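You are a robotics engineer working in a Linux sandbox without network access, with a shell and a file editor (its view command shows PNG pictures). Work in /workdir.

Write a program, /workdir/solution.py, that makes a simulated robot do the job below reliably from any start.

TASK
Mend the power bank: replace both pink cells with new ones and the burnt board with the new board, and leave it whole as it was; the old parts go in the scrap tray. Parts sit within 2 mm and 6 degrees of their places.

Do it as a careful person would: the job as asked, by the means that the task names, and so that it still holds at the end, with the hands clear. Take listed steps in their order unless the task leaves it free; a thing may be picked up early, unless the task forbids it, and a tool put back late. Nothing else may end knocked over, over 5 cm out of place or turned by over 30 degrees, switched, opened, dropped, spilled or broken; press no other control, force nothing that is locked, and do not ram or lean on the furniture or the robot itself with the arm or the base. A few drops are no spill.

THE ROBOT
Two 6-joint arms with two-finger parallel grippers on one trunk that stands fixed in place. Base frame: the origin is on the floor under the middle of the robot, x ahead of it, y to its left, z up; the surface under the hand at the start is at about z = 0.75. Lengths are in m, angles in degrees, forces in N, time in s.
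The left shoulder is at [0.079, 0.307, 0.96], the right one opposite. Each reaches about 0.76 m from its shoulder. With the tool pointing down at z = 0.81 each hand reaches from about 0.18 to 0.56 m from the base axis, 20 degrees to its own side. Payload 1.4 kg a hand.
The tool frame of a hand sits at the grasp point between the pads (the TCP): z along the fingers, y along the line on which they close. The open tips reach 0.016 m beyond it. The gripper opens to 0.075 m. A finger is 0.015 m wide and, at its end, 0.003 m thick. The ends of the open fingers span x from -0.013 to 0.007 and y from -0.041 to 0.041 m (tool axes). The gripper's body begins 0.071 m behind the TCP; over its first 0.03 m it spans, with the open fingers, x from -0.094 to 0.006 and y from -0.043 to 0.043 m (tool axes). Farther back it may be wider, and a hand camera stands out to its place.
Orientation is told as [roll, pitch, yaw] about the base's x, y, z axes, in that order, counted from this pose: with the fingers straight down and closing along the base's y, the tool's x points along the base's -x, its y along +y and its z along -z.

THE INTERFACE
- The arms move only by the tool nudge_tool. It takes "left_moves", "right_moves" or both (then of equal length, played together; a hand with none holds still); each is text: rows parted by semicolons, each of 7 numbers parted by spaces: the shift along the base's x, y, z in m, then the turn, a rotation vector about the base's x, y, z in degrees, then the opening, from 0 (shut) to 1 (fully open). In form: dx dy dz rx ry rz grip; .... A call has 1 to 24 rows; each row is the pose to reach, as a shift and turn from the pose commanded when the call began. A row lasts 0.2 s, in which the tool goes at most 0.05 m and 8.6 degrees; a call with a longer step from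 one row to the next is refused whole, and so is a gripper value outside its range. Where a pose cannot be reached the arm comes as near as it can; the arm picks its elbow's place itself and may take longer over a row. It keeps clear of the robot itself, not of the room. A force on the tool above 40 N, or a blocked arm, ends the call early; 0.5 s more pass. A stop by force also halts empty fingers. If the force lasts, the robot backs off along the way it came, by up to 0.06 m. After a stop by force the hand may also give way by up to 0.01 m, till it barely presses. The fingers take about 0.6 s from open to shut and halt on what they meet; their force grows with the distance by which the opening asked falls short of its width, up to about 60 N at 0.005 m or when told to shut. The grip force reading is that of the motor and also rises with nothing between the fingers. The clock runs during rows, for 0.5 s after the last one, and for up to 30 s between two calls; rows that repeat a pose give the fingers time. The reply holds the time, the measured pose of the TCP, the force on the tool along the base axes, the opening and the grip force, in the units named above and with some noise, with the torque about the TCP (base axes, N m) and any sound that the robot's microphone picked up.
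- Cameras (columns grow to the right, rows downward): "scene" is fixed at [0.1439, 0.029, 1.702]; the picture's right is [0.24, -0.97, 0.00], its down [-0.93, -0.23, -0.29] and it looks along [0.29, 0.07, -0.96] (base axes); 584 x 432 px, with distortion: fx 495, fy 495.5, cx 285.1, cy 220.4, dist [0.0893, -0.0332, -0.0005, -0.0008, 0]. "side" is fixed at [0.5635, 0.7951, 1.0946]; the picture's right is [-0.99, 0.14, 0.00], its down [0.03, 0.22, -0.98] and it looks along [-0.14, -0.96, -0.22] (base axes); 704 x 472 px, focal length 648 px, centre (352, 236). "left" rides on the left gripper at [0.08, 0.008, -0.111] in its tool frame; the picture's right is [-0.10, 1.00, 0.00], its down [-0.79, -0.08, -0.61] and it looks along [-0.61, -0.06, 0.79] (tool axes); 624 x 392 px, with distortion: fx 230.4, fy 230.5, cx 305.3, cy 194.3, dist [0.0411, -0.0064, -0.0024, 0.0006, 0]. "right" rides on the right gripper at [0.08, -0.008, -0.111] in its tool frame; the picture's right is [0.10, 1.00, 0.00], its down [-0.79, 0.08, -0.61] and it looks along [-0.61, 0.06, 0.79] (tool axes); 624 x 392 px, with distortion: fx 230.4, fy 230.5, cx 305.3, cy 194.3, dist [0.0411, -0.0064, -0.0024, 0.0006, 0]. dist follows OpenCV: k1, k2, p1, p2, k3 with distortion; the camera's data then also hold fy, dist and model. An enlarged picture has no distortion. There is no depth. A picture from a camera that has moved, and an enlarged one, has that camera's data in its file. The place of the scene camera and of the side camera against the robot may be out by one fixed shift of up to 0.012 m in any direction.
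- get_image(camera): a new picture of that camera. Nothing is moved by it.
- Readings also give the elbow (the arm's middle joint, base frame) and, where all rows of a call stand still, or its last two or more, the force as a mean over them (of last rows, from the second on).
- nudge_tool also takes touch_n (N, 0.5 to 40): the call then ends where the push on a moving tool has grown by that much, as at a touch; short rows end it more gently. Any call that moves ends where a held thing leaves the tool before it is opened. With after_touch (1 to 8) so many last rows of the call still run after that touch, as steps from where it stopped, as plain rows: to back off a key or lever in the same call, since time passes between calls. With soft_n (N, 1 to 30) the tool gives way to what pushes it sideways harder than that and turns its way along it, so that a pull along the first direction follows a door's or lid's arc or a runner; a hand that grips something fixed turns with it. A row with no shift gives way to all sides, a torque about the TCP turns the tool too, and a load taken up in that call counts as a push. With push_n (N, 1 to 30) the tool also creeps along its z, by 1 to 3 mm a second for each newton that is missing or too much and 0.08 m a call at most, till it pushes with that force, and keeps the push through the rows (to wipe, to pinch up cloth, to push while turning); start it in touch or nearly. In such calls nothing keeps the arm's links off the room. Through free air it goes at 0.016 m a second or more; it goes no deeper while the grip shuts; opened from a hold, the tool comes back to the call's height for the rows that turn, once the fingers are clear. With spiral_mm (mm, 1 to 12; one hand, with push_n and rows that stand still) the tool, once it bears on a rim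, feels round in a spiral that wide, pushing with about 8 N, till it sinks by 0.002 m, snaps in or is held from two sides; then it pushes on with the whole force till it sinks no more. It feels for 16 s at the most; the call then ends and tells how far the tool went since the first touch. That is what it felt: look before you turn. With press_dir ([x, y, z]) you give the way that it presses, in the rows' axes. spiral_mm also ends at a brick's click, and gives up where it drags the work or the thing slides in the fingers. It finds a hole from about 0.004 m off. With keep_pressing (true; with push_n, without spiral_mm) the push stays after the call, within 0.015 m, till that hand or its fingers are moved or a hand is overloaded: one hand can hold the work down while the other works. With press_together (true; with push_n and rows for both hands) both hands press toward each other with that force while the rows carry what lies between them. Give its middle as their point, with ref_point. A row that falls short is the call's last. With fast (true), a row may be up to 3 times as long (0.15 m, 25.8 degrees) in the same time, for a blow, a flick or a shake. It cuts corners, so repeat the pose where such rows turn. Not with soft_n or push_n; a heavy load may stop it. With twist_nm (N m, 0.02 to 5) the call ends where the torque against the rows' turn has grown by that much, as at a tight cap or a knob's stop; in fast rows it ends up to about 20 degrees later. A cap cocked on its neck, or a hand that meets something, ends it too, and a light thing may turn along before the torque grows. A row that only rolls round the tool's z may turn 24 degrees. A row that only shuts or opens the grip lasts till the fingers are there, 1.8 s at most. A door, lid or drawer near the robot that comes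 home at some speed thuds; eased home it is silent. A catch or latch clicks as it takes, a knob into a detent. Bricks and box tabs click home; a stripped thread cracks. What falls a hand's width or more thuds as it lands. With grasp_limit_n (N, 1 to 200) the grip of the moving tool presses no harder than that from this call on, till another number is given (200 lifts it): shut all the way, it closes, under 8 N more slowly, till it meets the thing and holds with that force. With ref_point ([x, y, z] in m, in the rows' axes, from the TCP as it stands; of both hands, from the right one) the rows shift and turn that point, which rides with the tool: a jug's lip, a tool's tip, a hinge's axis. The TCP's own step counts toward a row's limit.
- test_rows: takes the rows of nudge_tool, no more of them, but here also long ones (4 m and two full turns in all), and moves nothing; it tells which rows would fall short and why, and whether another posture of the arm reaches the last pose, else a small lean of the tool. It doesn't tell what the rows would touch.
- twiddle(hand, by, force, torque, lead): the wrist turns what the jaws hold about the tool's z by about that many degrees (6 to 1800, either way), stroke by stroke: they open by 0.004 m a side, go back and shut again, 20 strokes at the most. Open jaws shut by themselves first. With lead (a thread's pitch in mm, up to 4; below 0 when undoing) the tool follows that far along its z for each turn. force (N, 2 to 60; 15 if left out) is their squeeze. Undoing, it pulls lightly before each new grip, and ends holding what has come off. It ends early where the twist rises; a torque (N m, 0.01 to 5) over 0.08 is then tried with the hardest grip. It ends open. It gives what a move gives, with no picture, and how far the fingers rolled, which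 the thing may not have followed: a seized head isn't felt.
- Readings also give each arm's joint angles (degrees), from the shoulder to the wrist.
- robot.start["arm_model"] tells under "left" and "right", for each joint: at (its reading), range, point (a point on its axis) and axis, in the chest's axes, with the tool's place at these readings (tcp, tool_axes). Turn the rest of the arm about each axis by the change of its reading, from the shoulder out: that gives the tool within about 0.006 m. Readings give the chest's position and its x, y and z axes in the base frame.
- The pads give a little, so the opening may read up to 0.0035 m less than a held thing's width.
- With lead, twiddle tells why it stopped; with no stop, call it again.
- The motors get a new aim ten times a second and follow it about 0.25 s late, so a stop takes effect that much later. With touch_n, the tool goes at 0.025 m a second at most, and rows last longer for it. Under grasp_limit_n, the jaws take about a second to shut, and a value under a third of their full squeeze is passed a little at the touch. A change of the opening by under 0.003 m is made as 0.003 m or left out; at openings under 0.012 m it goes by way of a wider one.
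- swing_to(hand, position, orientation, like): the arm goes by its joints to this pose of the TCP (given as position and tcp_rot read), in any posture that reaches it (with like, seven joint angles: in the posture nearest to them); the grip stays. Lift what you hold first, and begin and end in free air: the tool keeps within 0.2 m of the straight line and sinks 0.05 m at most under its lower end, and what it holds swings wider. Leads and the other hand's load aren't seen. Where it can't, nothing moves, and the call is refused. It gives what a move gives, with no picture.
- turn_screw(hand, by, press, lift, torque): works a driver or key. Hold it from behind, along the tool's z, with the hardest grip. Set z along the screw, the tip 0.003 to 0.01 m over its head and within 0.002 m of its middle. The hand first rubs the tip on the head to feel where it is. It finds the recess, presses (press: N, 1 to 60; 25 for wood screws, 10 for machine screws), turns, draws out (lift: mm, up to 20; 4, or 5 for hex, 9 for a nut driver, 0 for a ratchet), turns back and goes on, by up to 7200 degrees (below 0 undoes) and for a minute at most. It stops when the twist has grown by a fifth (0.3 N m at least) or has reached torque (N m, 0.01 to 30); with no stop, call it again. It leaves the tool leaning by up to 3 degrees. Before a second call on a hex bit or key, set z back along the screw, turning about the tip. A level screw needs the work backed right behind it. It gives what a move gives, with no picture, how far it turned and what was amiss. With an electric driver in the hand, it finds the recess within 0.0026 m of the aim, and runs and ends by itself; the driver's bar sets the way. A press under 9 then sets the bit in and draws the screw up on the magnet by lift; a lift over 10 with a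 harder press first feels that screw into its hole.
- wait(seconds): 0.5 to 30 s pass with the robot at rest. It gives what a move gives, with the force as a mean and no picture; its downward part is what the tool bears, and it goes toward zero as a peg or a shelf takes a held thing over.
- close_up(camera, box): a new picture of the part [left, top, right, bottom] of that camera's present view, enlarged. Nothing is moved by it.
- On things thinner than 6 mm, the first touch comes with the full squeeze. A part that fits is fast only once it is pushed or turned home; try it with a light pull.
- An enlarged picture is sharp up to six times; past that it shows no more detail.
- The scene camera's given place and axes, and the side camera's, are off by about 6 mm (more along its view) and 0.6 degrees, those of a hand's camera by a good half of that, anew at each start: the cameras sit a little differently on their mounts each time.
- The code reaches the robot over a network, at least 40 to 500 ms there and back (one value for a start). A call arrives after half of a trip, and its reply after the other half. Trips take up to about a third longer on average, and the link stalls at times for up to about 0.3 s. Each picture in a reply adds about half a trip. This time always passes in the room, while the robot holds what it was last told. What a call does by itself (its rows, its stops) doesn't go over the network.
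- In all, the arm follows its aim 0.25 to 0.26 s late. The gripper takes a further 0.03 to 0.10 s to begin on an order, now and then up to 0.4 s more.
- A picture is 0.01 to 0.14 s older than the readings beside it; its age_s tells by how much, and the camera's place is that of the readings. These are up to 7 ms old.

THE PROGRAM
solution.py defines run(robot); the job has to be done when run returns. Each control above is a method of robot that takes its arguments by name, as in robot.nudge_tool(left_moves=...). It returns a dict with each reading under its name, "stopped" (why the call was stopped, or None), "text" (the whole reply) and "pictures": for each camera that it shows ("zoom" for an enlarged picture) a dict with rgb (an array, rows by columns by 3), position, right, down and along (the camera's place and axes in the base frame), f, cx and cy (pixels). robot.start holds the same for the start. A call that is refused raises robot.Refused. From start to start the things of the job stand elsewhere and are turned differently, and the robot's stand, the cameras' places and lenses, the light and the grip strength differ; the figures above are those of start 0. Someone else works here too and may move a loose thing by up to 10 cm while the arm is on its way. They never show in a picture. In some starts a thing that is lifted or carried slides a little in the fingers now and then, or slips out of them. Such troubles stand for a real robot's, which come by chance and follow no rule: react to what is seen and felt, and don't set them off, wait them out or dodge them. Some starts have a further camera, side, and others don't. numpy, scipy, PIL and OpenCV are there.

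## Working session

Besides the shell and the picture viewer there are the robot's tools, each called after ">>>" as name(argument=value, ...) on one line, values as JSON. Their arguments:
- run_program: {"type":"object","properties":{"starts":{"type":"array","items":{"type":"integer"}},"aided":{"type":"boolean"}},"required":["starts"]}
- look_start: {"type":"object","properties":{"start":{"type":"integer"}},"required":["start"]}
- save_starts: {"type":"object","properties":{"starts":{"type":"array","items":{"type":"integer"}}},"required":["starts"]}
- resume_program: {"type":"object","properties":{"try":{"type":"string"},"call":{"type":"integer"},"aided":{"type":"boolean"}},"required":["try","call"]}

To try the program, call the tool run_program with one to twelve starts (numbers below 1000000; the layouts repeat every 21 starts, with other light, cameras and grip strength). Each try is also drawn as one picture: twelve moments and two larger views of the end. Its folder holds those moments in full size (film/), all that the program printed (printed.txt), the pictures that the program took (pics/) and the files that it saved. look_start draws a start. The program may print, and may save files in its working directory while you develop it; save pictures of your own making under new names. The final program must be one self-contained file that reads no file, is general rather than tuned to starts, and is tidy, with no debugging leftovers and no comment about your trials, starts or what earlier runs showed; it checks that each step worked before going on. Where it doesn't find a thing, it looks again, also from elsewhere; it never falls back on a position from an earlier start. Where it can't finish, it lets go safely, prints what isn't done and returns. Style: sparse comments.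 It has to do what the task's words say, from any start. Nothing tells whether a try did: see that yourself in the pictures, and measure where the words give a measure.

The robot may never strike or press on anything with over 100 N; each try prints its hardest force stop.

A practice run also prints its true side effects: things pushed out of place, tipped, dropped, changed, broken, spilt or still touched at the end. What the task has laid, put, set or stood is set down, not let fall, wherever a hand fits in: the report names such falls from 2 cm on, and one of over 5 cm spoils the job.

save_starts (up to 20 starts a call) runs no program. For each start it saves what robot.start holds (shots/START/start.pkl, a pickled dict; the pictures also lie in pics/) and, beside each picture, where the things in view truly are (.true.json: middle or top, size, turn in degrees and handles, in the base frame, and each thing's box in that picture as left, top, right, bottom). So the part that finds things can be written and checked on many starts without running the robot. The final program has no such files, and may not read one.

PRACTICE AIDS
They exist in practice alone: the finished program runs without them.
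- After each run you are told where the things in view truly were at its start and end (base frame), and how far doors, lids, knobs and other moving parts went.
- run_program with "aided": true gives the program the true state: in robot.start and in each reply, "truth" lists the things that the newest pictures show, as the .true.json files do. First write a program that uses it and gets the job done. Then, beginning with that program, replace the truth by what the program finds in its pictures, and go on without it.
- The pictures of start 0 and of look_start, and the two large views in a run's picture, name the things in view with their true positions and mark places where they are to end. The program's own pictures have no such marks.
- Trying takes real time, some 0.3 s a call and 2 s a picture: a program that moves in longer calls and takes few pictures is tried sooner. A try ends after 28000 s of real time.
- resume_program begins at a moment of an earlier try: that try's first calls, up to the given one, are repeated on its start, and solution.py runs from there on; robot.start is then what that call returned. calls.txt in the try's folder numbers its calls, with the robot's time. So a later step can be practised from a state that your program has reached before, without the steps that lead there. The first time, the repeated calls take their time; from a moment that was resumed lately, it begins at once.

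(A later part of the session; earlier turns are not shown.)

```bash
cd /workdir && cat src/g_room.py src/h_plan.py
```

```text
# ---------------------------------------------------------------- room to move

BENCH, STEP = ((0.1, 0.9), (-0.64, 0.64)), 4 * MM
UNSEEN, MAT, WHITE, OTHER = range(4)
CHEST = block((-150, 160), (-400, 400), (800, 893))
# Balls that fill the hand: x, y, z, radius and the gap each likes to keep, in mm. A finger's y counts from its pad.
FINGER = np.array([(-1, 1.5, 12, 4, 5), (-1, 2.5, 3, 5.5, 5), (-12, 2.5, 4, 5.5, 5), (-2, 3.5, -10, 7, 6),
                   (-23, 3.5, -8, 7, 6), (-5, 6, -26, 10, 8), (-33, 6, -22, 10, 8), (-8, 10, -44, 13, 12),
                   (-45, 10, -36, 13, 12), (-10, 11, -60, 14, 15), (-45, 11, -58, 14, 15), (-78, 11, -56, 14, 15)])
PALM = np.array([(x, y, -84, 21, 20) for x in (-76, -44, -12) for y in (-30, 0, 30)]
                + [(-40, 0, -120, 32, 20), (-44, 0, -166, 45, 20), (20, 0, -105, 18, 20), (52, 0, -110, 18, 20),
                   (90, 0, -119, 25, 20)])
FINGERS = 2 * len(FINGER)


def balls(hand, q, opening):
    """Centres, radii and wanted gaps of the balls that fill an arm, for each posture."""
    T, places, axes = links(hand, q)
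    finger = FINGER + (0, opening / 2, 0, 0, 0)
    own = np.vstack([finger, finger * (1, -1, 1, 1, 1), PALM]) * MM
    wrist = [places[..., 4, :] + side * 0.05 * axes[..., 4, :] for side in (1, -1)]
    limbs = [places[..., i, :] * (1 - t) + places[..., i + 1, :] * t for i in (1, 2) for t in (0.4, 0.6, 0.8, 1.0)]
    centres = np.concatenate([apply(T, own[:, :3]), np.stack(wrist + limbs, -2)], -2)
    return centres, np.r_[own[:, 3], [0.035] * 2, [0.045] * 8], np.r_[own[:, 4], [0.02] * 10]


def squeeze(gaps, wanted):
    """Cost of the tightest gap: 0 with room to spare, 4 at a touch, and 2 more for each mm of overlap."""
    return (4 * ramp(gaps / wanted, 1, 0) ** 2 + 2 * np.maximum(0, -gaps) / MM).max(-1)


def column_gap(level, rise):
    """Distance to an upright body, from the signed distances to its outline and to its top."""
    return np.hypot(np.maximum(level, 0), np.maximum(rise, 0)) + np.minimum(np.maximum(level, rise), 0)


def outline_gap(P, T, low, high):
    """Level signed distance to a box that lies about flat at T."""
    d = np.abs((P[..., :2] - T[:2, 3]) @ turn(2, yaw_of(T))[:2, :2] - (low + high)[:2] / 2) - (high - low)[:2] / 2
    return column_gap(d[..., 0], d[..., 1])


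def footprint(shape, margin=0.0):
    """Points over a shape's plan, with a margin on the sides where the fingers go."""
    low, high = shape.low - (0, margin, 0), shape.high + (0, margin, 0)
    xs, ys = (np.linspace(low[i], high[i], 2 + int((high[i] - low[i]) / 0.017)) for i in (0, 1))
    return np.array([(x, y, 0) for x in xs for y in ys])


def clash(first, second):
    """Cost of nearness for each posture of one arm's balls against each of another's."""
    (A, a, wanted_a), (B, b, wanted_b) = first, second
    square = (A * A).sum(-1)[:, None, :, None] + (B * B).sum(-1)[:, None, :] - 2 * (A[:, None] @ B.transpose(0, 2, 1))
    gaps = np.sqrt(np.maximum(square, 0)) - a[:, None] - b
    return squeeze(gaps.reshape(len(A), len(B), -1), (wanted_a[:, None] + wanted_b).ravel() * 0.6)


def wide(mask, width):
    """The parts of a mask that are at least so wide."""
    disc = cv2.getStructuringElement(cv2.MORPH_ELLIPSE, (round(width / STEP) | 1,) * 2)
    return cv2.morphologyEx(mask.astype(np.uint8), cv2.MORPH_OPEN, disc) > 0


def signed_gap(mask):
    inside, outside = (cv2.distanceTransform(m.astype(np.uint8), cv2.DIST_L2, 5) for m in (mask, ~mask))
    return np.clip(outside - inside, -200, 200) * STEP


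def hull_of(mask):
    filled = np.zeros(mask.shape, np.uint8)
    return cv2.fillConvexPoly(filled, cv2.convexHull(np.argwhere(mask)[:, ::-1].astype(np.int32)), 1) > 0


class Room:
    """The bench as the scene camera shows it: bare mat, clutter, what lies beyond, and the tall bottle."""

    def __init__(self, sight):
        self.sight = sight
        self.ground = grid(*BENCH, TABLE, STEP)
        self.labels = self.bare = self.brink = self.bottle = None
        self.layers, self.shunned = [], []

    def chart(self, view):
        """Label an overview of the scene camera; the things that are tracked count as bare mat."""
        r, b, light = np.moveaxis(tones(cv2.GaussianBlur(view.rgb, (0, 0), 1.3)) - view.mat, -1, 0)
        labels = np.full(r.shape, OTHER, np.uint8)
        labels[HUES["white"](r, b, light) > 0.5] = WHITE
        shade = np.clip(-light, 0, 1)
        labels[(np.hypot(r + 0.02 * shade, b - 0.03 * shade) < 0.075) & (light > -1.1) & (light < 0.45)] = MAT

        def cover(corners, label):
            cv2.fillConvexPoly(labels, cv2.convexHull(view.project(corners).round().astype(np.int32)), label)

        for thing in self.sight.things:
            if not thing.lost:
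                spans = np.c_[thing.shape.low / MM - 6, thing.shape.high / MM + (6, 6, 0)]
                cover(apply(self.sight.where(thing), block(*spans).corners), MAT)
        cover(CHEST.corners, UNSEEN)
        for arm in self.sight.arms.values():
            for centre, radius in zip(*balls(arm.hand, arm.q, arm.width)[:2]):
                if view.shows(centre, -200):
                    size = (radius + 0.02) * view.f[0] / ((centre - view.eye) @ view.T[:3, 2])
                    cv2.circle(labels, tuple(int(v) for v in view.project(centre)), int(size), UNSEEN, -1)
        self.labels = labels
        self.refresh()

    def labelled(self, height):
        lens, P = self.sight.lens("scene"), self.ground + height * UP
        u = np.clip(lens.project(P).round().astype(int), 0, lens.size - 1)
        return np.where(lens.shows(P), self.labels[u[..., 1], u[..., 0]], UNSEEN)

    def refresh(self):
        """Lay the labels onto the bench, by the latest knowledge of the cameras."""
        ground = self.labelled(0)
        regions, _ = ndimage.label(wide(~wide(~wide(ground == MAT, 0.012), 0.012), 0.028))
        if not regions.any():
            raise Trouble("the bench is not to be seen")
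        mat = regions == 1 + np.bincount(regions.ravel())[1:].argmax()
        bench = hull_of(mat)
        aisle = hull_of(mat | ((self.ground[..., 0] < 0.17) & (np.abs(self.ground[..., 1]) < 0.4)))
        clutter = bench & ~mat & (ground != UNSEEN)
        plates = wide(~wide(ground != WHITE, 0.03), 0.04)
        bulky = wide(~mat & ~plates & (ground != UNSEEN) & (bench | ~aisle) & wide(self.labelled(0.06) != MAT, 0.012), 0.052)
        self.layers = [(signed_gap(clutter), 0.006, 0.3), (signed_gap(bulky), 0.072, 0.6),
                       (signed_gap(~aisle) + 0.02, 0.17, 0.06)]
        self.bare, self.brink = -signed_gap(mat), -signed_gap(bench)

    def seek_bottle(self, views):
        votes = sum(ndimage.gaussian_filter(bottle_votes(view, self.ground), 3) for view in views)
        votes = votes * (self.bare < 0.02) * (self.ground[..., 0] > 0.2)
        self.bottle = self.ground.reshape(-1, 3)[votes.argmax()] if votes.max() > 0.15 else None

    def at(self, layer, P):
        index = np.moveaxis((P[..., :2] - self.ground[0, 0, :2]) / STEP, -1, 0)
        return ndimage.map_coordinates(layer, index, order=1, mode="nearest")

    def boxes(self, skip):
        """Pose, corners and top of each box that the things on the bench fill."""
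        for thing in self.sight.things:
            if not (thing.arm or thing.lost or thing.seat or thing in skip):
                T = self.sight.where(thing)
                for low, high in thing.shape.bulk:
                    yield T, low, high, T[2, 3] + high[2]

    def crowding(self, P, radius, wanted, skip=(), extra=()):
        """Cost of each set of balls against the bench and all that stands on it."""
        bottom = P[..., 2] - radius
        cost = squeeze(bottom - TABLE, np.where(radius > 0.015, wanted, 0.5 * MM))
        cost += squeeze(CHEST.distance(P) - radius, wanted)
        low = (bottom < TABLE + 0.1).reshape(-1, len(radius)).any(0)
        if low.any():
            Q = P[..., low, :]
            cost += np.max([0 * cost] + [squeeze(column_gap(outline_gap(Q, *box), Q[..., 2] - top) - radius[low], wanted[low])
                                         for *box, top in itertools.chain(self.boxes(skip), extra)], axis=0)
        for layer, height, weight in self.layers:
            cost += weight * squeeze(column_gap(self.at(layer, P), P[..., 2] - TABLE - height) - radius, wanted)
        if self.bottle is not None:
            level = np.linalg.norm(P[..., :2] - self.bottle[:2], axis=-1)
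            gaps = np.minimum(column_gap(level - 0.055, P[..., 2] - 1.02), column_gap(level - 0.03, P[..., 2] - 1.07))
            cost += 2 * squeeze(gaps - radius, 0.03)
        return cost

    def cost(self, arm, T, opening, skip=(), extra=()):
        """How awkward each of these tool poses is for an arm, leaving the other arm aside."""
        poses = T.reshape(-1, 4, 4)
        q = ik(arm.hand, poses)
        cost = posture_cost(q - arm.error)
        for who, failed in self.shunned:
            cost += 8 * (who is arm) * ramp(np.linalg.norm((poses - failed) / (0.25, 0.25, 0.25, 0.02), axis=(1, 2)), 1.5, 0.5)
        fair = np.flatnonzero(cost < 60)
        for some in np.array_split(fair, 1 + len(fair) // 2000):
            if len(some):
                cost[some] += self.crowding(*balls(arm.hand, q[some], opening), skip, extra)
        return cost.reshape(T.shape[:-2])

    def leaning(self, arm, T, newtons, extra=()):
        """Cost of bearing down on the case with shut fingers at each of these poses."""
        q = arm.joints_for(T)
        aim = q + bend(arm.hand, q, -newtons * UP)
        P, radius, _ = balls(arm.hand, aim, 0)
        return (self.cost(arm, T, 0, [self.sight.case], extra) + (overshoot(arm.hand, q, aim) / 0.085) ** 4
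                + posture_cost(aim) / 4 + squeeze(CHEST.distance(P) - radius, 0.01))

    def berth(self, thing, poses, wanted=0.03):
        """Cost of laying a thing at each of these poses on the mat."""
        P = apply(poses, footprint(thing.shape))
        gaps = self.at(self.bare, P)
        for *box, _ in self.boxes([thing]):
            gaps = np.minimum(gaps, outline_gap(P, *box))
        return squeeze(gaps - 6 * MM, wanted) + squeeze(self.at(self.brink, P) - 0.015, 0.05)

    def way(self, arm, end):
        """The postures along the freest way from where an arm stands to the posture end."""
        start, other = arm.q, next(a for a in self.sight.arms.values() if a is not arm)
        t = np.linspace(0, 1, 25)

        def paths(vias, rise):
            knots = np.array([start, *vias, end])
            spans = np.r_[0, np.cumsum(np.abs(np.diff(knots, axis=0)).max(1) + 5)]
            q = np.stack([np.interp(t * spans[-1], spans, column) for column in knots.T], -1)
            T = fk(arm.hand, q)
            T[:, 2, 3] = np.interp(t * spans[-1], spans, fk(arm.hand, knots)[:, 2, 3]) + rise * ramp(0.5 - abs(t - 0.5), 0, 0.2)
            return ik(arm.hand, T)

        def best(options):
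            q = np.array([paths(*option) for option in options])
            T = fk(arm.hand, q)
            body = balls(arm.hand, q.reshape(-1, 6), max(arm.width, arm.opening))
            cost = self.crowding(*body) + clash(body, balls(other.hand, other.q[None], other.width))[:, 0]
            cost = cost.reshape(len(q), -1) + 0.4 * posture_cost(q - arm.error)
            total = np.abs(np.diff(q, axis=1)).max(2).sum(1) / 150
            if arm.load:
                P = apply(T @ arm.load.in_hand, arm.load.shape.corners)
                cost += self.crowding(P, np.zeros(P.shape[-2]), np.full(P.shape[-2], 0.015))
                total += 15 * T[..., 2, 3].max(1)
            i = (total + cost.max(1) + 3 * cost.mean(1)).argmin()
            return q[i], cost[i].max() - cost[i, [0, -1]].max(), options[i]

        high = [np.r_[q[0], PARK[1:5], q[5]] for q in (start, end)]
        path, excess, option = best([([], rise) for rise in (0, 0.02, 0.05, 0.1)] + [(high[:1], 0), (high[1:], 0), (high, 0)])
        if excess > 2:
            random = np.random.default_rng(0)
            vias = start + random.uniform(0, 1, (80, 6)) * (end - start) + random.normal(0, 14, (80, 6))
            path, excess, _ = best([option] + [([via], 0) for via in vias])
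        if excess > 40:
            raise Trouble("the %s arm has no free way" % arm.hand)
        return path[1:]


# ---------------------------------------------------------------- choosing hands, grips and places

# Per kind, in mm: where the fingertips take it along x, how much that shifts with the hand turned about,
# the height of their lowest corner, the opening to come in with, and the width between the pads.
GRIPS = {"case": (8, 0, 2.5, 73, 57), "lid": (0, 0, 6, 75, 57), "clip": (0, 0, 7, 64, 50),
         "cell": (0, -5, -3.2, 31, 17), "board": (-0.5, 2.5, 2.5, 56, 43)}
# Where to push a part home with a fingertip: x and z in mm.
PUSHES = {"lid": (0, 17.6), "clip": (0, 13.9), "cell": (-18, 9), "board": (6.5, 6)}
HOLD_N = {"lid": 18, "clip": 18, "cell": 18, "board": 23}
TILTS = np.array([-40, -35, -30, -25, -18, -10, 0, 10, 20])
HOPELESS = 45


def fingertips(x, z, orientation):
    return pose((x * MM, 0, z * MM)) @ orientation @ DOWN @ pose((0, 0, -TIP * MM))


def grasps(kind):
    """Tool poses in a thing's frame with their costs; in the first half the camera is on the side of -x."""
    x, shift, low = GRIPS[kind][:3]
    poses = [fingertips(x + side * shift, low + max(-4 * math.sin(tilt * DEG), 6 * math.sin(tilt * DEG)),
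                        turn(2, 90 - 90 * side) @ turn(1, tilt)) for side in (1, -1) for tilt in TILTS]
    return np.array(poses), np.tile(((TILTS + 18) / 14) ** 2, 2)


def holds():
    """Ways to lean the shut fingers on the dark end of the case, with their costs."""
    ways = [(bearing, lean, roll) for bearing in range(-90, 91, 30) for lean in (5, 15, 25, 35, 45, 55)
            for roll in (90, -90, 180, 0) if roll or lean <= 35]
    return (np.array([fingertips(48, 27, turn(2, b) @ turn(1, lean) @ turn(2, roll)) for b, lean, roll in ways]),
            np.array([(b / 70) ** 2 + ((lean - 30) / 22) ** 2 + (abs(roll) != 90) for b, lean, roll in ways]))


def overlap(part, poses, other, T):
    """Cost of laying a part at each of these poses with another at T."""
    gaps = outline_gap(apply(poses, footprint(part.shape, 8 * MM)), T, other.shape.low, other.shape.high)
    return np.minimum(squeeze(gaps, 6 * MM), 20)


class Leg:
    """One carry: which arm, its grasp and the roll of a cell under it, where to, and how the other arm holds the case."""

    def __init__(self, cost, arm, grasp, roll, target, last, hold):
        self.cost, self.arm, self.grasp, self.roll = cost, arm, grasp, roll
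        self.target, self.last, self.hold = target, last, hold


class Planner:
    def __init__(self, sight, room):
        self.sight, self.room, self.case = sight, room, sight.case
        self.arms = list(sight.arms.values())
        self.holds, self.hold_costs = holds()

    def other(self, arm):
        return self.arms[arm is self.arms[0]]

    def table(self, arm, thing, poses, G, skip=(), slack=None):
        """Cost of each grasp of a thing at each of its poses."""
        opening, width = GRIPS[thing.kind][3:]
        return self.room.cost(arm, poses[:, None] @ G, opening if slack is None else min(opening, width + slack), [thing, *skip])

    def pulls(self, arm, thing, seat, C, G):
        """Cost of pulling a part out of the case at C with each grasp, and the best hold for it."""
        holder, T = self.other(arm), C @ SEATS[seat]
        cost = self.table(arm, thing, T[None], G, [self.case])[0]
        cost[(G[:, 0, 0] > 0) | (G[:, 0, 2] < -0.01)] += 2 * HOPELESS
        choice = np.zeros(len(G), int)
        fair = np.flatnonzero(cost < HOPELESS)
        rising = (T, thing.shape.low, thing.shape.high, TABLE + 0.06)
        holding = self.hold_costs + self.room.leaning(holder, C @ self.holds, HOLD_N[thing.kind], [rising]) if len(fair) else []
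        some = np.argsort(holding)[:35]
        for i in fair:
            worker = balls(arm.hand, ik(arm.hand, np.array([shifted(T @ G[i], UP * h) for h in (0, 0.03, 0.06)])), GRIPS[thing.kind][3])
            total = holding[some] + clash(worker, balls(holder.hand, ik(holder.hand, C @ self.holds[some]), 0)).max(0)
            cost[i] += total.min()
            choice[i] = some[total.argmin()]
        return cost, self.holds[choice]

    def spots(self, thing, count, wanted=0.03, pitch=0.02, yaws=24):
        """Good poses for a thing on the bare mat, with their costs."""
        P = grid((0.22, 0.64), (-0.26, 0.36), TABLE + (thing.kind == "cell") * 9 * MM, pitch).reshape(-1, 3)
        P = P[self.room.at(self.room.bare, P) > min(-thing.shape.low[:2])]
        poses = flat(P[:, :1], P[:, 1:2], P[:, 2:], np.arange(0, 360, 360 / yaws)).reshape(-1, 4, 4)
        cost = self.room.berth(thing, poses, wanted)
        keep = np.flatnonzero(cost < HOPELESS / 2)
        if len(keep) > count:
            keep = keep[np.argsort(cost[keep] + np.random.default_rng(0).uniform(0, 4, len(keep)))[:count]]
        return poses[keep], cost[keep]

    def push(self, part):
        """The arm, and its pose on the case, for pushing a part home with the fingertips."""
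        ways = list(itertools.product(range(0, 360, 30), (0, -15, -30)))
        spots = SEATS[part.seat] @ np.array([fingertips(*PUSHES[part.kind], turn(2, b) @ turn(1, tilt)) for b, tilt in ways])
        costs = np.array([self.room.leaning(arm, self.sight.where(self.case) @ spots, 22) for arm in self.arms])
        costs += [(wrap(b) / 120) ** 2 + ((tilt + 12) / 15) ** 2 for b, tilt in ways]
        i, k = np.unravel_index(costs.argmin(), costs.shape)
        return self.arms[i], spots[k]

    def tray_poses(self, part, tray):
        """Poses for a part on the floor of the tray, their costs, and the costs of reaching them."""
        T = self.sight.where(tray)
        P = grid((-0.032, 0.033), (-0.044, 0.045), 0.004 + (part.kind == "cell") * 9 * MM, 0.008).reshape(-1, 3)
        poses = T @ flat(P[:, :1], P[:, 1:2], P[:, 2:], np.arange(0, 360, 15)).reshape(-1, 4, 4)
        room = -outline_gap(apply(poses, footprint(part.shape)), T, tray.shape.low, tray.shape.high).max(-1) - 9 * MM
        poses, cost = poses[room > 0], squeeze(room[room > 0, None], 5 * MM)
        for other in self.sight.things:
            if other.base is tray:
                cost += overlap(part, poses, other, self.sight.where(other))
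        chance = np.random.default_rng(0).uniform(0, 8, len(cost))
        some = np.argsort(cost + chance)[:600]
        G, liking = (a[::2] for a in grasps(part.kind))
        reach = np.min([(self.table(arm, part, poses[some], G, (), 10) + liking).min(1) for arm in self.arms], axis=0)
        best = np.argsort((cost + chance)[some] + reach)[:180]
        return poses[some[best]], cost[some[best]], reach[best]

    def in_tray(self, parts, tray):
        """Poses in the tray for the first of these parts, with costs that leave room for the rest."""
        options = [self.tray_poses(part, tray) for part in parts]
        total = np.zeros([len(poses) for poses, _, _ in options], np.float32)
        for i, (poses, cost, reach) in enumerate(options):
            total += np.expand_dims(cost + reach * (i > 0), [k for k in range(len(parts)) if k != i])
            for j in range(i):
                table = np.array([overlap(parts[i], poses, parts[j], T) for T in options[j][0]])
                total += np.expand_dims(table, [k for k in range(len(parts)) if k not in (i, j)])
        cost = total.reshape(len(total), -1).min(1)
        return options[0][0], cost - cost.min()

    def leg(self, thing, poses, costs, seat=False, aside=False):
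        """The first carry on the cheapest way to one of the poses, directly or by way of the mat."""
        self.room.refresh()
        G, liking = grasps(thing.kind)
        rolls = turn(0, np.array([0, -10, 10, -20, 20] if thing.kind == "cell" else [0]))
        rolling = np.array([0, 1, 1, 4, 4][:len(rolls)])
        if not seat:
            poses, costs = (poses[:, None] @ rolls[:3]).reshape(-1, 4, 4), (costs[:, None] + rolling[:3]).ravel()

        def finish(arm, G):
            cost = self.table(arm, thing, poses, G, [self.case] if seat else [], 10) + costs[:, None]
            return cost + seat * (3 * (G[:, 0, 0] > 0) + 40 * np.maximum(0, -G[:, 0, 2]))

        firsts = []
        if thing.arm:
            firsts.append((thing.arm, inv(thing.in_hand)[None], np.zeros(1), rolls[:1], [None]))
        for arm in self.arms if not thing.arm else []:
            if thing.seat:
                cost, hold = self.pulls(arm, thing, thing.seat, self.sight.where(self.case), G)
                firsts.append((arm, G, cost + liking, rolls[[0] * len(G)], hold))
            else:
                cost = self.table(arm, thing, self.sight.where(thing) @ rolls, G) + rolling[:, None]
                firsts.append((arm, G, cost.min(0) + liking, rolls[cost.argmin(0)], [None] * len(G)))

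        def cheapest(targets, onward, last):
            legs = []
            for arm, first, cost, roll, hold in firsts:
                fair = np.flatnonzero(cost <= min(cost.min() + 15, 2 * HOPELESS))
                if len(fair) and len(targets):
                    total = onward(arm, first[fair]) + cost[fair]
                    m, k = np.unravel_index(total.argmin(), total.shape)
                    legs.append(Leg(total[m, k], arm, first[fair[k]], roll[fair[k]], targets[m], last, hold[fair[k]]))
            return legs

        legs = [] if aside else cheapest(poses, finish, True)
        if min([leg.cost for leg in legs], default=math.inf) > 12:
            spots, berth = self.spots(thing, 500)
            berth = berth + 8 * np.linalg.norm(spots[:, :2, 3] - poses[0, :2, 3], axis=1) + (0 if aside else 9)
            berth += np.min([(self.table(arm, thing, spots, G) + finish(arm, G).min(0) + liking).min(1) for arm in self.arms], axis=0)
            legs += cheapest(spots, lambda arm, G: self.table(arm, thing, spots, G, (), 10) + berth[:, None], False)
        leg = min(legs, key=lambda leg: leg.cost, default=None)
        if leg is None or leg.cost > 2 * HOPELESS:
            raise Trouble("no hand can take the %s where it has to go" % thing.name)
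        return leg

    def station_cost(self, C, parts):
        """Cost of the hardest of these parts, given by seat, with the case at C."""
        return max(min((self.pulls(arm, part, seat, C, G)[0] + liking).min() for arm in self.arms)
                   for seat, part in parts.items() for G, liking in [grasps(part.kind)])

    def station(self, parts, bearable):
        """A better place for the case, if the parts are hard to get at where it lies."""
        self.room.refresh()
        here = self.sight.where(self.case)
        present = self.station_cost(here, parts)
        if present < bearable:
            return None
        poses, cost = self.spots(self.case, 4000, 0.015, 0.015, 36)
        G, liking = grasps("case")
        cost += np.min([(posture_cost(arm.joints_for(poses[:, None] @ G)) + self.table(arm, self.case, here[None], G) + liking).min(1)
                        for arm in self.arms], axis=0) / 2
        cost += 10 * np.linalg.norm(poses[:, :2, 3] - here[:2, 3], axis=1) + 2 * (1 - poses[:, :3, 0] @ here[:3, 0])
        reach = np.min([np.mean([posture_cost(arm.joints_for(poses @ SEATS[seat] @ grasps(part.kind)[0][4]))
                                 for seat, part in parts.items()], axis=0)
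                        + (posture_cost(self.other(arm).joints_for(poses[:, None] @ self.holds[::5])) + self.hold_costs[::5]).min(1)
                        for arm in self.arms], axis=0)
        best, tried = (present - 5, None), []
        for i in np.argsort(cost + reach):
            if len(tried) == 25 or cost[i] + reach[i] > best[0]:
                break
            if all(norm(gap(poses[i], T) * (1, 1, 0, 0, 0, 0.08)) > 0.025 for T in tried):
                tried.append(poses[i])
                total = cost[i] + self.station_cost(poses[i], parts)
                if total < best[0]:
                    best = total, poses[i]
        return best[1]
```

```bash
cd /workdir && cat src/i_job.py; cat devhook.py
```

```text
# ---------------------------------------------------------------- the job

WHOLE = (0.17, 0.76), (-0.38, 0.45)
LOOKOUTS = np.array([(5, -20, 88, 84, 90, 100), (30, -15, 88, 84, 90, 0), (35, -15, 88, 84, 90, 100)], float)


class Job:
    def __init__(self, robot):
        self.sight = Sight(robot)
        self.room = Room(self.sight)
        self.planner = Planner(self.sight, self.room)
        self.case, self.link, self.arms = self.sight.case, self.sight.link, self.planner.arms
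        self.tray = Thing("scrap tray", "tray", TRAY)
        self.lid, self.clip = Thing("lid", "lid", LID), Thing("cell clip", "clip", CLIP)
        self.old = {"left cell": Thing("pink cell", "cell", OLD_CELL), "right cell": Thing("pink cell", "cell", OLD_CELL),
                    "board": Thing("burnt board", "board", OLD_BOARD)}
        self.new = {"left cell": Thing("new cell", "cell", NEW_CELL), "right cell": Thing("new cell", "cell", NEW_CELL),
                    "board": Thing("new board", "board", NEW_BOARD)}
        for seat, part in {"lid": self.lid, "clip": self.clip, **self.old}.items():
            part.rides(self.case, SEATS[seat], seat)
            self.sight.things.append(part)
        self.home = self.station = self.holder = self.attempt = None
        self.fitted, self.setbacks = [], 0
        self.finger_views = dict.fromkeys(HANDS, 0)

    # ---- getting about

    def go(self, arm, q):
        arm.glide(list(self.room.way(arm, q) - arm.error))

    def park(self, arm):
        if not arm.load and np.abs(arm.aim - PARK).max() > 3:
            self.go(arm, PARK + arm.error)

    def travel(self, arm, T):
        other = self.planner.other(arm)
        if other is not self.holder:
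            self.park(other)
        self.go(arm, ik(arm.hand, T))

    def study_fingers(self, arm):
        if not arm.load and self.finger_views[arm.hand] < 3:
            self.finger_views[arm.hand] += self.sight.see_fingers(arm)

    # ---- finding things

    def survey(self):
        for arm in self.arms:
            arm.settle()
            self.study_fingers(arm)
            arm.glide([np.r_[arm.joints[0], PARK[1:5], arm.joints[5]]])
        for arm in self.arms:
            arm.opening = 25
            arm.glide([PARK])
            self.study_fingers(arm)
        scene = self.sight.overview("scene")
        if not self.sight.spot(scene, self.case, WHOLE):
            self.find(self.case)
        wanted = [self.tray, *self.new.values()]
        for thing in wanted:
            self.sight.spot(scene, thing, WHOLE)
        views = [scene]
        for arm in self.arms:
            views.append(self.sight.overview(arm.hand))
            arm.glide([LOOKOUTS[0]])
            for thing in (self.case, self.tray):
                if not thing.lost and self.sight.lens(arm.hand).shows(self.sight.where(thing)[:3, 3], 20):
                    self.sight.look(arm.hand, thing)
            view = self.sight.overview(arm.hand)
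            for thing in wanted:
                if thing.lost:
                    self.sight.spot(view, thing, WHOLE)
            arm.glide([PARK])
        for view in views:
            view.T = self.sight.placed(view.camera, view.given)
        self.room.chart(scene)
        self.room.seek_bottle(views)

    def viewpoints(self):
        """Cameras to look with, one after another: as they stand, with the arms out of the way, then from elsewhere."""
        yield from (arm.hand for arm in self.arms if arm.T[2, 3] < 1.0)
        for arm in self.arms:
            self.park(arm)
        yield "scene"
        for q, arm in itertools.product(LOOKOUTS, self.arms):
            if not arm.load:
                arm.glide([q])
                yield arm.hand
                arm.glide([PARK])

    def find(self, thing):
        windows = [WHOLE]
        if thing in self.sight.things:
            windows.insert(0, [(v - 0.16, v + 0.16) for v in self.sight.where(thing)[:2, 3]])
        for window in windows:
            for camera in self.viewpoints():
                if self.sight.spot(self.sight.overview(camera), thing, window):
                    return
        raise Trouble("the %s cannot be found" % thing.name)

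    def check(self, arm, thing, stray=0.2):
        if not self.sight.look(arm.hand, thing, stray):
            raise Missing(thing)

    # ---- single steps

    def approach(self, arm, goal, watch):
        """Come to 30 mm over goal(), which follows what the hand's camera learns of the thing watched."""
        self.attempt = arm, goal()
        if arm.load:
            heights = [44, 30] if watch else [30]
        else:
            heights = [110, 60, 30] if self.sight.doubt(arm.hand, watch) > 7 * MM else [60, 30]
        self.travel(arm, arm.above(goal(), heights[0]))
        self.study_fingers(arm)
        for height in heights:
            if height != heights[0]:
                arm.move(arm.above(goal(), height))
            if watch:
                self.check(arm, watch, 3 if height == heights[0] else 0.3)
        if norm(gap(goal(), self.attempt[1])[:3]) > 0.03:
            raise Trouble("the %s has been moved" % watch.name)

    def descend(self, arm, goal, watch, stops, looks=()):
        """Creep down until the hand bears on something; returns how many mm it is then over goal()."""
        for height in stops:
            arm.creep(arm.above(goal(), height))
            if arm.force[2] < -5.5:
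                break
            if height in looks:
                self.sight.look(arm.hand, watch)
        return gap(arm.T, goal())[2] / MM

    def rise(self, arm, height):
        arm.move(arm.above(arm.T, height))

    def close_on(self, arm, thing, leg):
        """Grip a thing; returns its pose in the tool's frame."""
        watch = thing.base if thing.seat else thing

        def goal():
            return self.sight.where(thing) @ leg.roll @ leg.grasp

        opening, width = GRIPS[thing.kind][3:]
        arm.opening = opening
        self.approach(arm, goal, watch)
        self.descend(arm, goal, watch, (23, 17, 11, 7, 4, 2, 0), (17, 7))
        for _ in range(3):
            if norm(gap(goal(), arm.T)[:3]) > 1.2 * MM and arm.force[2] > -5.5:
                arm.creep(goal())
        if gap(arm.T, goal())[2] > 3 * MM:
            raise Trouble("the fingers do not get down beside the %s" % thing.name)
        in_hand = inv(arm.T) @ self.sight.where(thing) @ leg.roll
        arm.grip(0)
        if not -3 < arm.width - width < 4:
            arm.grip(opening)
            raise Trouble("the fingers missed the %s" % thing.name)
        return nudged(inv(leg.grasp), gap(in_hand, inv(leg.grasp)) * (1, 0, 1, 0, 1, 0))

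    def check_load(self, arm):
        thing = arm.load
        return self.sight.measure_held(self.sight.snap(arm.hand, apply(self.sight.where(thing), thing.shape.corners), 0.008), thing)

    def pick_up(self, thing, leg):
        in_hand = self.close_on(leg.arm, thing, leg)
        thing.taken(leg.arm, in_hand)
        self.rise(leg.arm, 30)
        self.check_load(leg.arm)

    def lean_on(self, arm, spot):
        """Rest the shut fingertips on a spot of the case."""
        def goal():
            return self.sight.where(self.case) @ spot

        arm.opening = 0
        self.approach(arm, goal, self.case)
        if self.descend(arm, goal, self.case, (18, 9, 3, -2, -5)) > 8:
            raise Trouble("something is in the way of the fingertips")

    def hold_case(self, arm, hold, newtons):
        self.lean_on(arm, hold)
        self.holder = arm
        arm.press(newtons)
        if abs(gap(arm.T, self.sight.where(self.case) @ hold)[2]) > 0.015:
            raise Trouble("the hand missed the end of the case")

    def let_case_go(self):
        arm, self.holder = self.holder, None
        if arm:
            arm.relax()
            self.rise(arm, 50)

    def empty_seats(self):
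        return len(SEATS) - sum(part.seat is not None for part in self.sight.things)

    def pull_out(self, part, leg):
        arm, holder = leg.arm, self.planner.other(leg.arm)
        self.hold_case(holder, leg.hold, HOLD_N[part.kind] + 3 * self.setbacks)
        in_hand = self.close_on(arm, part, leg)
        start, aim, held_at = arm.T, fk(arm.hand, arm.aim), holder.T
        for lift in range(8, 81, 8):
            arm.glide([ik(arm.hand, arm.above(aim, lift))])
            risen, popped = gap(arm.T, start)[2], self.link.unsnapped > self.empty_seats()
            if risen > (0.01 if popped else 0.02):
                break
        case_down = popped or gap(holder.T, held_at)[2] < 1.5 * MM
        if risen < 0.01 or not case_down or arm.width < GRIPS[part.kind][4] - 5:
            arm.glide([ik(arm.hand, aim)], 0.012)
            arm.grip(GRIPS[part.kind][3])
            raise Trouble("the %s did not come loose" % part.name)
        part.taken(arm, in_hand)
        self.link.unsnapped = max(self.link.unsnapped, self.empty_seats())
        arm.move(arm.above(start, 36))
        self.let_case_go()
        self.check_load(arm)

    def release(self, arm):
        """Open a little with no force on the thing held."""
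        arm.relax()
        arm.grip(arm.width + 10)

    def set_down(self, thing, target, base=None):
        arm = thing.arm
        offset = inv(self.sight.where(base)) @ target if base else target

        def goal():
            return (self.sight.where(base) @ offset if base else target) @ inv(thing.in_hand)

        self.approach(arm, goal, base)
        if self.descend(arm, goal, base, (20, 12, 6, 2, -2, -4)) > min(7 + 5 * self.setbacks, 22):
            raise Trouble("something is in the way of the %s" % thing.name)
        for _ in range(3):
            height = arm.T[2, 3]
            arm.press(4)
            if arm.T[2, 3] > height - 1.5 * MM:
                break
        else:
            raise Trouble("nothing bears the %s there" % thing.name)
        T = self.sight.where(thing)
        self.release(arm)
        if base:
            thing.rides(base, inv(self.sight.where(base)) @ T)
        else:
            self.sight.note(thing, flat(*T[:2, 3], target[2, 3], yaw_of(T)), sigmas(2, 0.5, 0.3, 2))
        self.rise(arm, 50)
        if not base:
            self.check(arm, thing)

    def push_home(self, arm, unsnapped):
        """Press harder and harder until fewer catches than so many are open."""
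        for newtons in (6, 12, 18, 25):
            if self.link.unsnapped < unsnapped:
                break
            arm.press(newtons)
        return self.link.unsnapped < unsnapped

    def put_in(self, part, seat):
        arm = part.arm
        for shift in (0, -1.2, 1.2):
            def goal():
                return self.sight.where(self.case) @ shifted(SEATS[seat], (shift * MM, 0, 0)) @ inv(part.in_hand)

            if shift == 0:
                self.approach(arm, goal, self.case)
            else:
                arm.move(arm.above(goal(), 28))
                self.check(arm, self.case, 1)
            unsnapped = self.link.unsnapped
            height = self.descend(arm, goal, self.case, (24, 19, 14, 10, 7, 4, 1, -2), (19, 10))
            if height < 8 and self.push_home(arm, unsnapped):
                break
            arm.relax()
        else:
            raise Trouble("the %s does not snap in" % part.name)
        grasp = inv(part.in_hand)
        self.release(arm)
        part.rides(self.case, SEATS[seat], seat)
        self.fitted.append(part)
        self.sight.look(arm.hand, self.case, 1)
        for height in (6, 45):
            arm.move(arm.above(self.sight.where(part) @ grasp, height))
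        self.check(arm, self.case, 1)

    def push_again(self, part):
        arm, spot = self.planner.push(part)
        unsnapped = self.link.unsnapped
        self.lean_on(arm, spot)
        self.push_home(arm, unsnapped)
        arm.relax()
        self.rise(arm, 50)
        self.fitted.remove(part)

    # ---- what to do next

    def carry(self, thing, poses, costs=np.zeros(1), seat=None, base=None, aside=False):
        """Do the next part of bringing a thing to one of the poses; True once it is there."""
        leg = self.planner.leg(thing, poses, costs, seat is not None, aside)
        if thing.seat:
            self.pull_out(thing, leg)
        elif not thing.arm:
            self.pick_up(thing, leg)
        elif leg.last and seat:
            self.put_in(thing, seat)
            return True
        else:
            self.set_down(thing, leg.target, base if leg.last else None)
            return leg.last
        return False

    def to_seat(self, part, seat, aside=False):
        return self.carry(part, (self.sight.where(self.case) @ SEATS[seat])[None], seat=seat, aside=aside)

    def lay_aside(self, thing):
        poses, costs = self.planner.spots(thing, 1500, 0.01)
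        self.carry(thing, poses, costs + 20 * np.linalg.norm((poses - self.sight.where(thing))[:, :2, 3], axis=1))

    def known(self, *things):
        for thing in things:
            if thing.lost:
                self.find(thing)

    def step(self):
        """Take the next step; False when none is left."""
        load = next((arm.load for arm in self.arms if arm.load), None)
        if load and self.setbacks >= 3:
            self.lay_aside(load)
            return True
        self.known(self.case)
        seats = [seat for seat in self.old if self.old[seat].base is not self.tray or not self.new[seat].seat]
        covers = [part for part in (self.lid, self.clip) if part.seat or part.arm]
        loose = [part for part in self.fitted if self.link.unsnapped > self.empty_seats() and (part is self.lid or not self.lid.seat)]
        if self.station is None and not load and not loose:
            self.choose_station(seats)
        if loose and not load:
            self.push_again(loose[-1])
        elif self.station is not None:
            if self.carry(self.case, self.station[None]):
                self.station = None
        elif seats and covers:
            self.to_seat(covers[0], covers[0].kind, aside=True)
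        elif seats and self.old[seats[0]].base is not self.tray:
            parts = [self.old[seat] for seat in seats]
            self.known(parts[0], self.tray)
            self.carry(parts[0], *self.planner.in_tray(parts, self.tray), base=self.tray)
        elif seats:
            self.known(self.new[seats[0]])
            self.to_seat(self.new[seats[0]], seats[0])
        elif not (self.clip.seat and self.lid.seat):
            part = self.lid if self.clip.seat else self.clip
            self.known(part)
            self.to_seat(part, part.kind)
        elif self.home is not None:
            if self.carry(self.case, self.home[None]):
                self.home = None
        else:
            return False
        return True

    def choose_station(self, seats):
        """Decide whether the case has to be shifted for the work that is left."""
        pulls = {part.seat: part for part in (self.lid, self.clip, *self.old.values()) if part.seat and seats}
        if pulls:
            self.station = self.planner.station(pulls, 13 if self.lid.seat else 25)
        elif self.setbacks and not self.lid.seat:
            self.station = self.planner.station({"lid": self.lid}, 25)
        if self.home is None and self.station is not None:
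            self.home = self.sight.where(self.case)

    def recover(self):
        """After a step that failed: take note of what has fallen, and lift the hands off the work."""
        if self.attempt:
            self.room.shunned.append(self.attempt)
        for arm in self.arms:
            thing = arm.load
            if thing and arm.width < thing.width - 5:
                T = self.sight.where(thing)
                self.sight.note(thing, flat(*T[:2, 3], thing.rest, yaw_of(T)), sigmas(40, 3, 3, 30))
                thing.lost = True
        for arm in self.arms:
            if arm is not self.holder and arm.T[2, 3] < TABLE + 0.07:
                with contextlib.suppress(Trouble):
                    if arm.force[2] < -4:
                        arm.relax()
                    self.rise(arm, 40)
        with contextlib.suppress(Trouble):
            self.let_case_go()

    def mend(self):
        self.survey()
        self.work()

    def work(self):
        failures = 0
        while failures < 15 and self.setbacks < 6:
            self.attempt = None
            try:
                if not self.step():
                    break
                self.setbacks = 0
            except Trouble:
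                failures += 1
                self.setbacks += 1
                self.recover()
        for arm in self.arms:
            self.park(arm)


def run(robot):
    Job(robot).mend()


# ======== DEV ONLY
import pickle, os, time, sys, io, traceback
np.set_printoptions(precision=1, suppress=True, linewidth=170)
S6 = np.array([1e3] * 3 + [1 / DEG] * 3)
DEV = {"n": 0, "calls": 0, "pics": 0, "log": None, "t0": time.time()}
def L(*a):
    if DEV["log"] is None: DEV["log"] = open("log.txt", "w", 1)
    DEV["log"].write(" ".join(" ".join(str(x).split()) if isinstance(x, np.ndarray) else str(x) for x in a) + "\n")
def dev_draw(view, shape, T, hid):
    im = (255 * (np.clip(view.rgb[:, :, ::-1], 0, 255) / 255) ** .65).astype(np.uint8).copy()
    rows = shape.outline(view, T, hid)
    if len(rows):
        n, found, clear = find_edges(view, T, rows, 2.5)
        u = view.project(apply(T, rows[:, :3])); miss = np.abs((n * (found - u)).sum(1))
        for a, m, c in zip(u, miss, clear):
            cv2.circle(im, tuple(int(v) for v in np.round(a * 8)), 8, (0, 255, 0) if m < 1.3 and c > .3 else (255, 0, 255), -1, cv2.LINE_AA, 3)
    return im
class Pick(pickle.Pickler):
    def persistent_id(self, o):
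        if o is DEV.get("robot"): return "robot"
        if isinstance(o, type) and globals().get(o.__name__) is o and o.__module__ == __name__: return o.__name__
        if isinstance(o, Shape):
            for k, v in globals().items():
                if v is o: return k
class Unpick(pickle.Unpickler):
    def persistent_load(self, k): return DEV.get("robot") if k == "robot" else globals()[k]
def dump(o, f):
    with open(f, "wb") as h: Pick(h).dump(o)
def undump(f): return Unpick(open(f, "rb")).load()
_fit = fit
def fit(view, shape, T, prior, hidden_by=(), reach=3 * MM, swing=3.0):
    r = _fit(view, shape, T, prior, hidden_by, reach, swing)
    if not DEV.get("robot"): return r
    DEV["n"] += 1
    fr = sys._getframe(1)
    if fr.f_code.co_name.startswith("<"): fr = fr.f_back
    th = fr.f_locals.get("thing"); name = fr.f_code.co_name.replace("measure_", "").replace("measure", "m") + ":" + (th.name if th else "")
    im = dev_draw(view, shape, r.T, hidden_by)
    cv2.putText(im, "%d %s %.2f" % (DEV["n"], name, r.merit), (3, 14), 0, .5, (0, 255, 255))
    cv2.imwrite("f%04d.jpg" % DEV["n"], im, [1, 80])
    L("    f%d" % DEV["n"], view.camera[0], name, "%.2f" % r.merit, r.count, (gap(r.T, T) * S6).round(1))
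    if DEV.get("keep"):
        v = copy.copy(view); v.smooth = {}; v.rgb = cv2.imencode(".png", view.rgb.astype(np.uint8))[1]
        dump(dict(name=name, v=v, T0=T, T=r.T, prior=prior, reach=reach, swing=swing, h=list(hidden_by), shape=th and th.shape,
                  seats=[(t.shape, t.seat) for t in DEV["job"].sight.things if t.seat]), "f%04d.pkl" % DEV["n"])
    return r
_call = Link.call
def call(self, name, **a):
    r = _call(self, name, **a); DEV["calls"] += 1; DEV["pics"] += name in ("close_up", "get_image")
    if r.get("truth"): DEV["truth"] = r["truth"]
    known = ("stops so far", "clock", "left_", "right_", "chest", "left joints", "right joints")
    extra = [l for l in r.get("text", "").splitlines() if not l.startswith(known)] if name not in ("close_up", "get_image") else []
    if name == "wait": L("    wait")
    if extra or r.get("stopped"): L("  >> c%d" % DEV["calls"], name, r.get("stopped") or "", *[e[:150] for e in extra if not e.startswith("stopped")])
    return r
Link.call = call
def true(name): return [t for t in DEV.get("truth") or [] if t["name"] == name]
NAMES = {"power bank": "power bank case", "lid": "white power bank lid", "cell clip": "yellow cell clip", "new cell": "new green cell", "scrap tray": "red scrap tray"}
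def true_of(th):
    p = DEV["job"].sight.where(th)[:3, 3]; ts = true(NAMES.get(th.name, th.name))
    return min(ts, key=lambda t: norm(p - t["centre"])) if ts else None
def true_off(th, seat):
    c, t = true_of(DEV["job"].case), true_of(th)
    if not (c and t): return ""
    mid = (th.shape.low + th.shape.high) / 2 * (0, 0, 1)
    return "TRUE %s yaw %d tilt %d" % (((apply(inv(flat(*c["centre"][:2], TABLE, c["yaw"])), t["centre"]) - apply(SEATS[seat], mid)) * 1e3).round(0), wrap(t["yaw"] - c["yaw"]), t["tilt"])
def say(x):
    if isinstance(x, Thing): return x.name
    if isinstance(x, Arm): return x.hand
    if isinstance(x, Leg): return "[%s cost %.1f %s tilt %.0f roll %.0f %s %s %.0f]" % (x.arm.hand, x.cost, "AB"[int(x.grasp[0, 0] > 0)], np.degrees(np.arcsin(x.grasp[0, 2] * np.sign(x.grasp[0, 0]))), np.degrees(np.arctan2(x.roll[2, 1], x.roll[1, 1])), "last" if x.last else "mat", (x.target[:2, 3] * 1e3).round(), yaw_of(x.target))
    return x if isinstance(x, str) else ""
def logged(cls, name):
    f = getattr(cls, name)
    def g(self, *a, **k):
        if DEV.get("robot") and name != "carry": L("%s c%d" % (name.upper(), DEV["calls"]), *map(say, a))
        try: return f(self, *a, **k)
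        except Trouble as e:
            if not getattr(e, "told", 0): L("  !! c%d" % DEV["calls"], e); e.told = 1
            raise
    setattr(cls, name, g)
for n in ("carry", "find", "pick_up", "pull_out", "hold_case", "set_down", "put_in", "recover", "push_again", "lay_aside"):
    if hasattr(Job, n): logged(Job, n)
def load_off(arm):
    s = DEV["job"].sight; th = arm.load
    if not th: return ""
    seat = min(SEATS, key=lambda k: norm(gap(s.where(s.case) @ SEATS[k], s.where(th))[:3]) + (th.kind not in k))
    g = gap(inv(s.where(s.case)) @ s.where(th), SEATS[seat]) * S6
    return g if norm(g[:3]) < 30 else "z %.1f" % ((s.where(th)[2, 3] - TABLE) * 1e3)
_press = Arm.press
def press(self, n):
    z = self.T; a = load_off(self); _press(self, n)
    if n > 2: L("  press %.0f" % n, a, "->", load_off(self) if self.load and self.load.kind != "case" else gap(self.T, z) * S6, "over %.0f" % (overshoot(self.hand, self.joints, self.aim) * 1e3))
Arm.press = press
_grip = Arm.grip
def grip(self, o): _grip(self, o); L("  grip %.0f -> %.1f" % (o, self.width))
Arm.grip = grip
_descend = Job.descend
def descend(self, arm, goal, *a, **k):
    r = _descend(self, arm, goal, *a, **k); G = goal(); e = gap(arm.T, G) * S6; R = turn(2, yaw_of(G @ DOWN))[:3, :3]
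    L("  down", np.r_[e[:3] @ R, e[3:] @ R], "q", arm.joints.round(0), "F", arm.force); return r
Job.descend = descend
_way = Room.way
def way(self, arm, end):
    p = _way(self, arm, end)
    if DEV.get("robot"): L("  way", arm.hand, "cost %.1f" % self.crowding(*balls(arm.hand, p, arm.opening)).max(), "top %.0f" % ((fk(arm.hand, p)[:, 2, 3].max() - TABLE) * 1e3))
    return p
Room.way = way
_put = Job.put_in
def put_in(self, part, seat):
    try: _put(self, part, seat)
    finally: L("  ", true_off(part, seat))
Job.put_in = put_in
_step = Job.step
def save_state(job, f):
    job.link.now.pop("pictures", None); job.link.now.pop("truth", None)
    for v in job.sight.lenses.values(): v.rgb = None; v.smooth = {}
    dump(job, f)
def step(self):
    save_state(self, "s%04d.pkl" % DEV["calls"])
    if DEV.get("until") and DEV["until"](self): return False
    return _step(self)
Job.step = step
def report(job):
    for th in job.sight.things:
        if not th.lost:
            t = true_of(th); T = job.sight.where(th)
            L("AT", th.name, th.seat or "", (T[:3, 3] * 1e3).round(), round(yaw_of(T)), *(("err", (T[:2, 3] - t["centre"][:2]) * 1e3, round(wrap(yaw_of(T) - t["yaw"]))) if t else ()))
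    L("BOTTLE", None if job.room.bottle is None else job.room.bottle * 1e3)
    print("troubles", open("log.txt").read().count("!!"), "calls", DEV["calls"], "pics", DEV["pics"], "real %.0f cpu %.0f" % (time.time() - DEV["t0"], time.process_time()))
def run(robot):
    DEV["robot"] = robot; DEV["truth"] = robot.start.get("truth")
    try:
        if DEV.get("resume"):
            job = DEV["job"] = undump(DEV["resume"]); job.link.now.update(robot.start); DEV["calls"] = int(DEV["resume"][-8:-4]); job.work()
        else:
            job = DEV["job"] = Job(robot); job.mend()
    except Exception:
        L(traceback.format_exc()); print(traceback.format_exc()[-400:])
    report(job)
```

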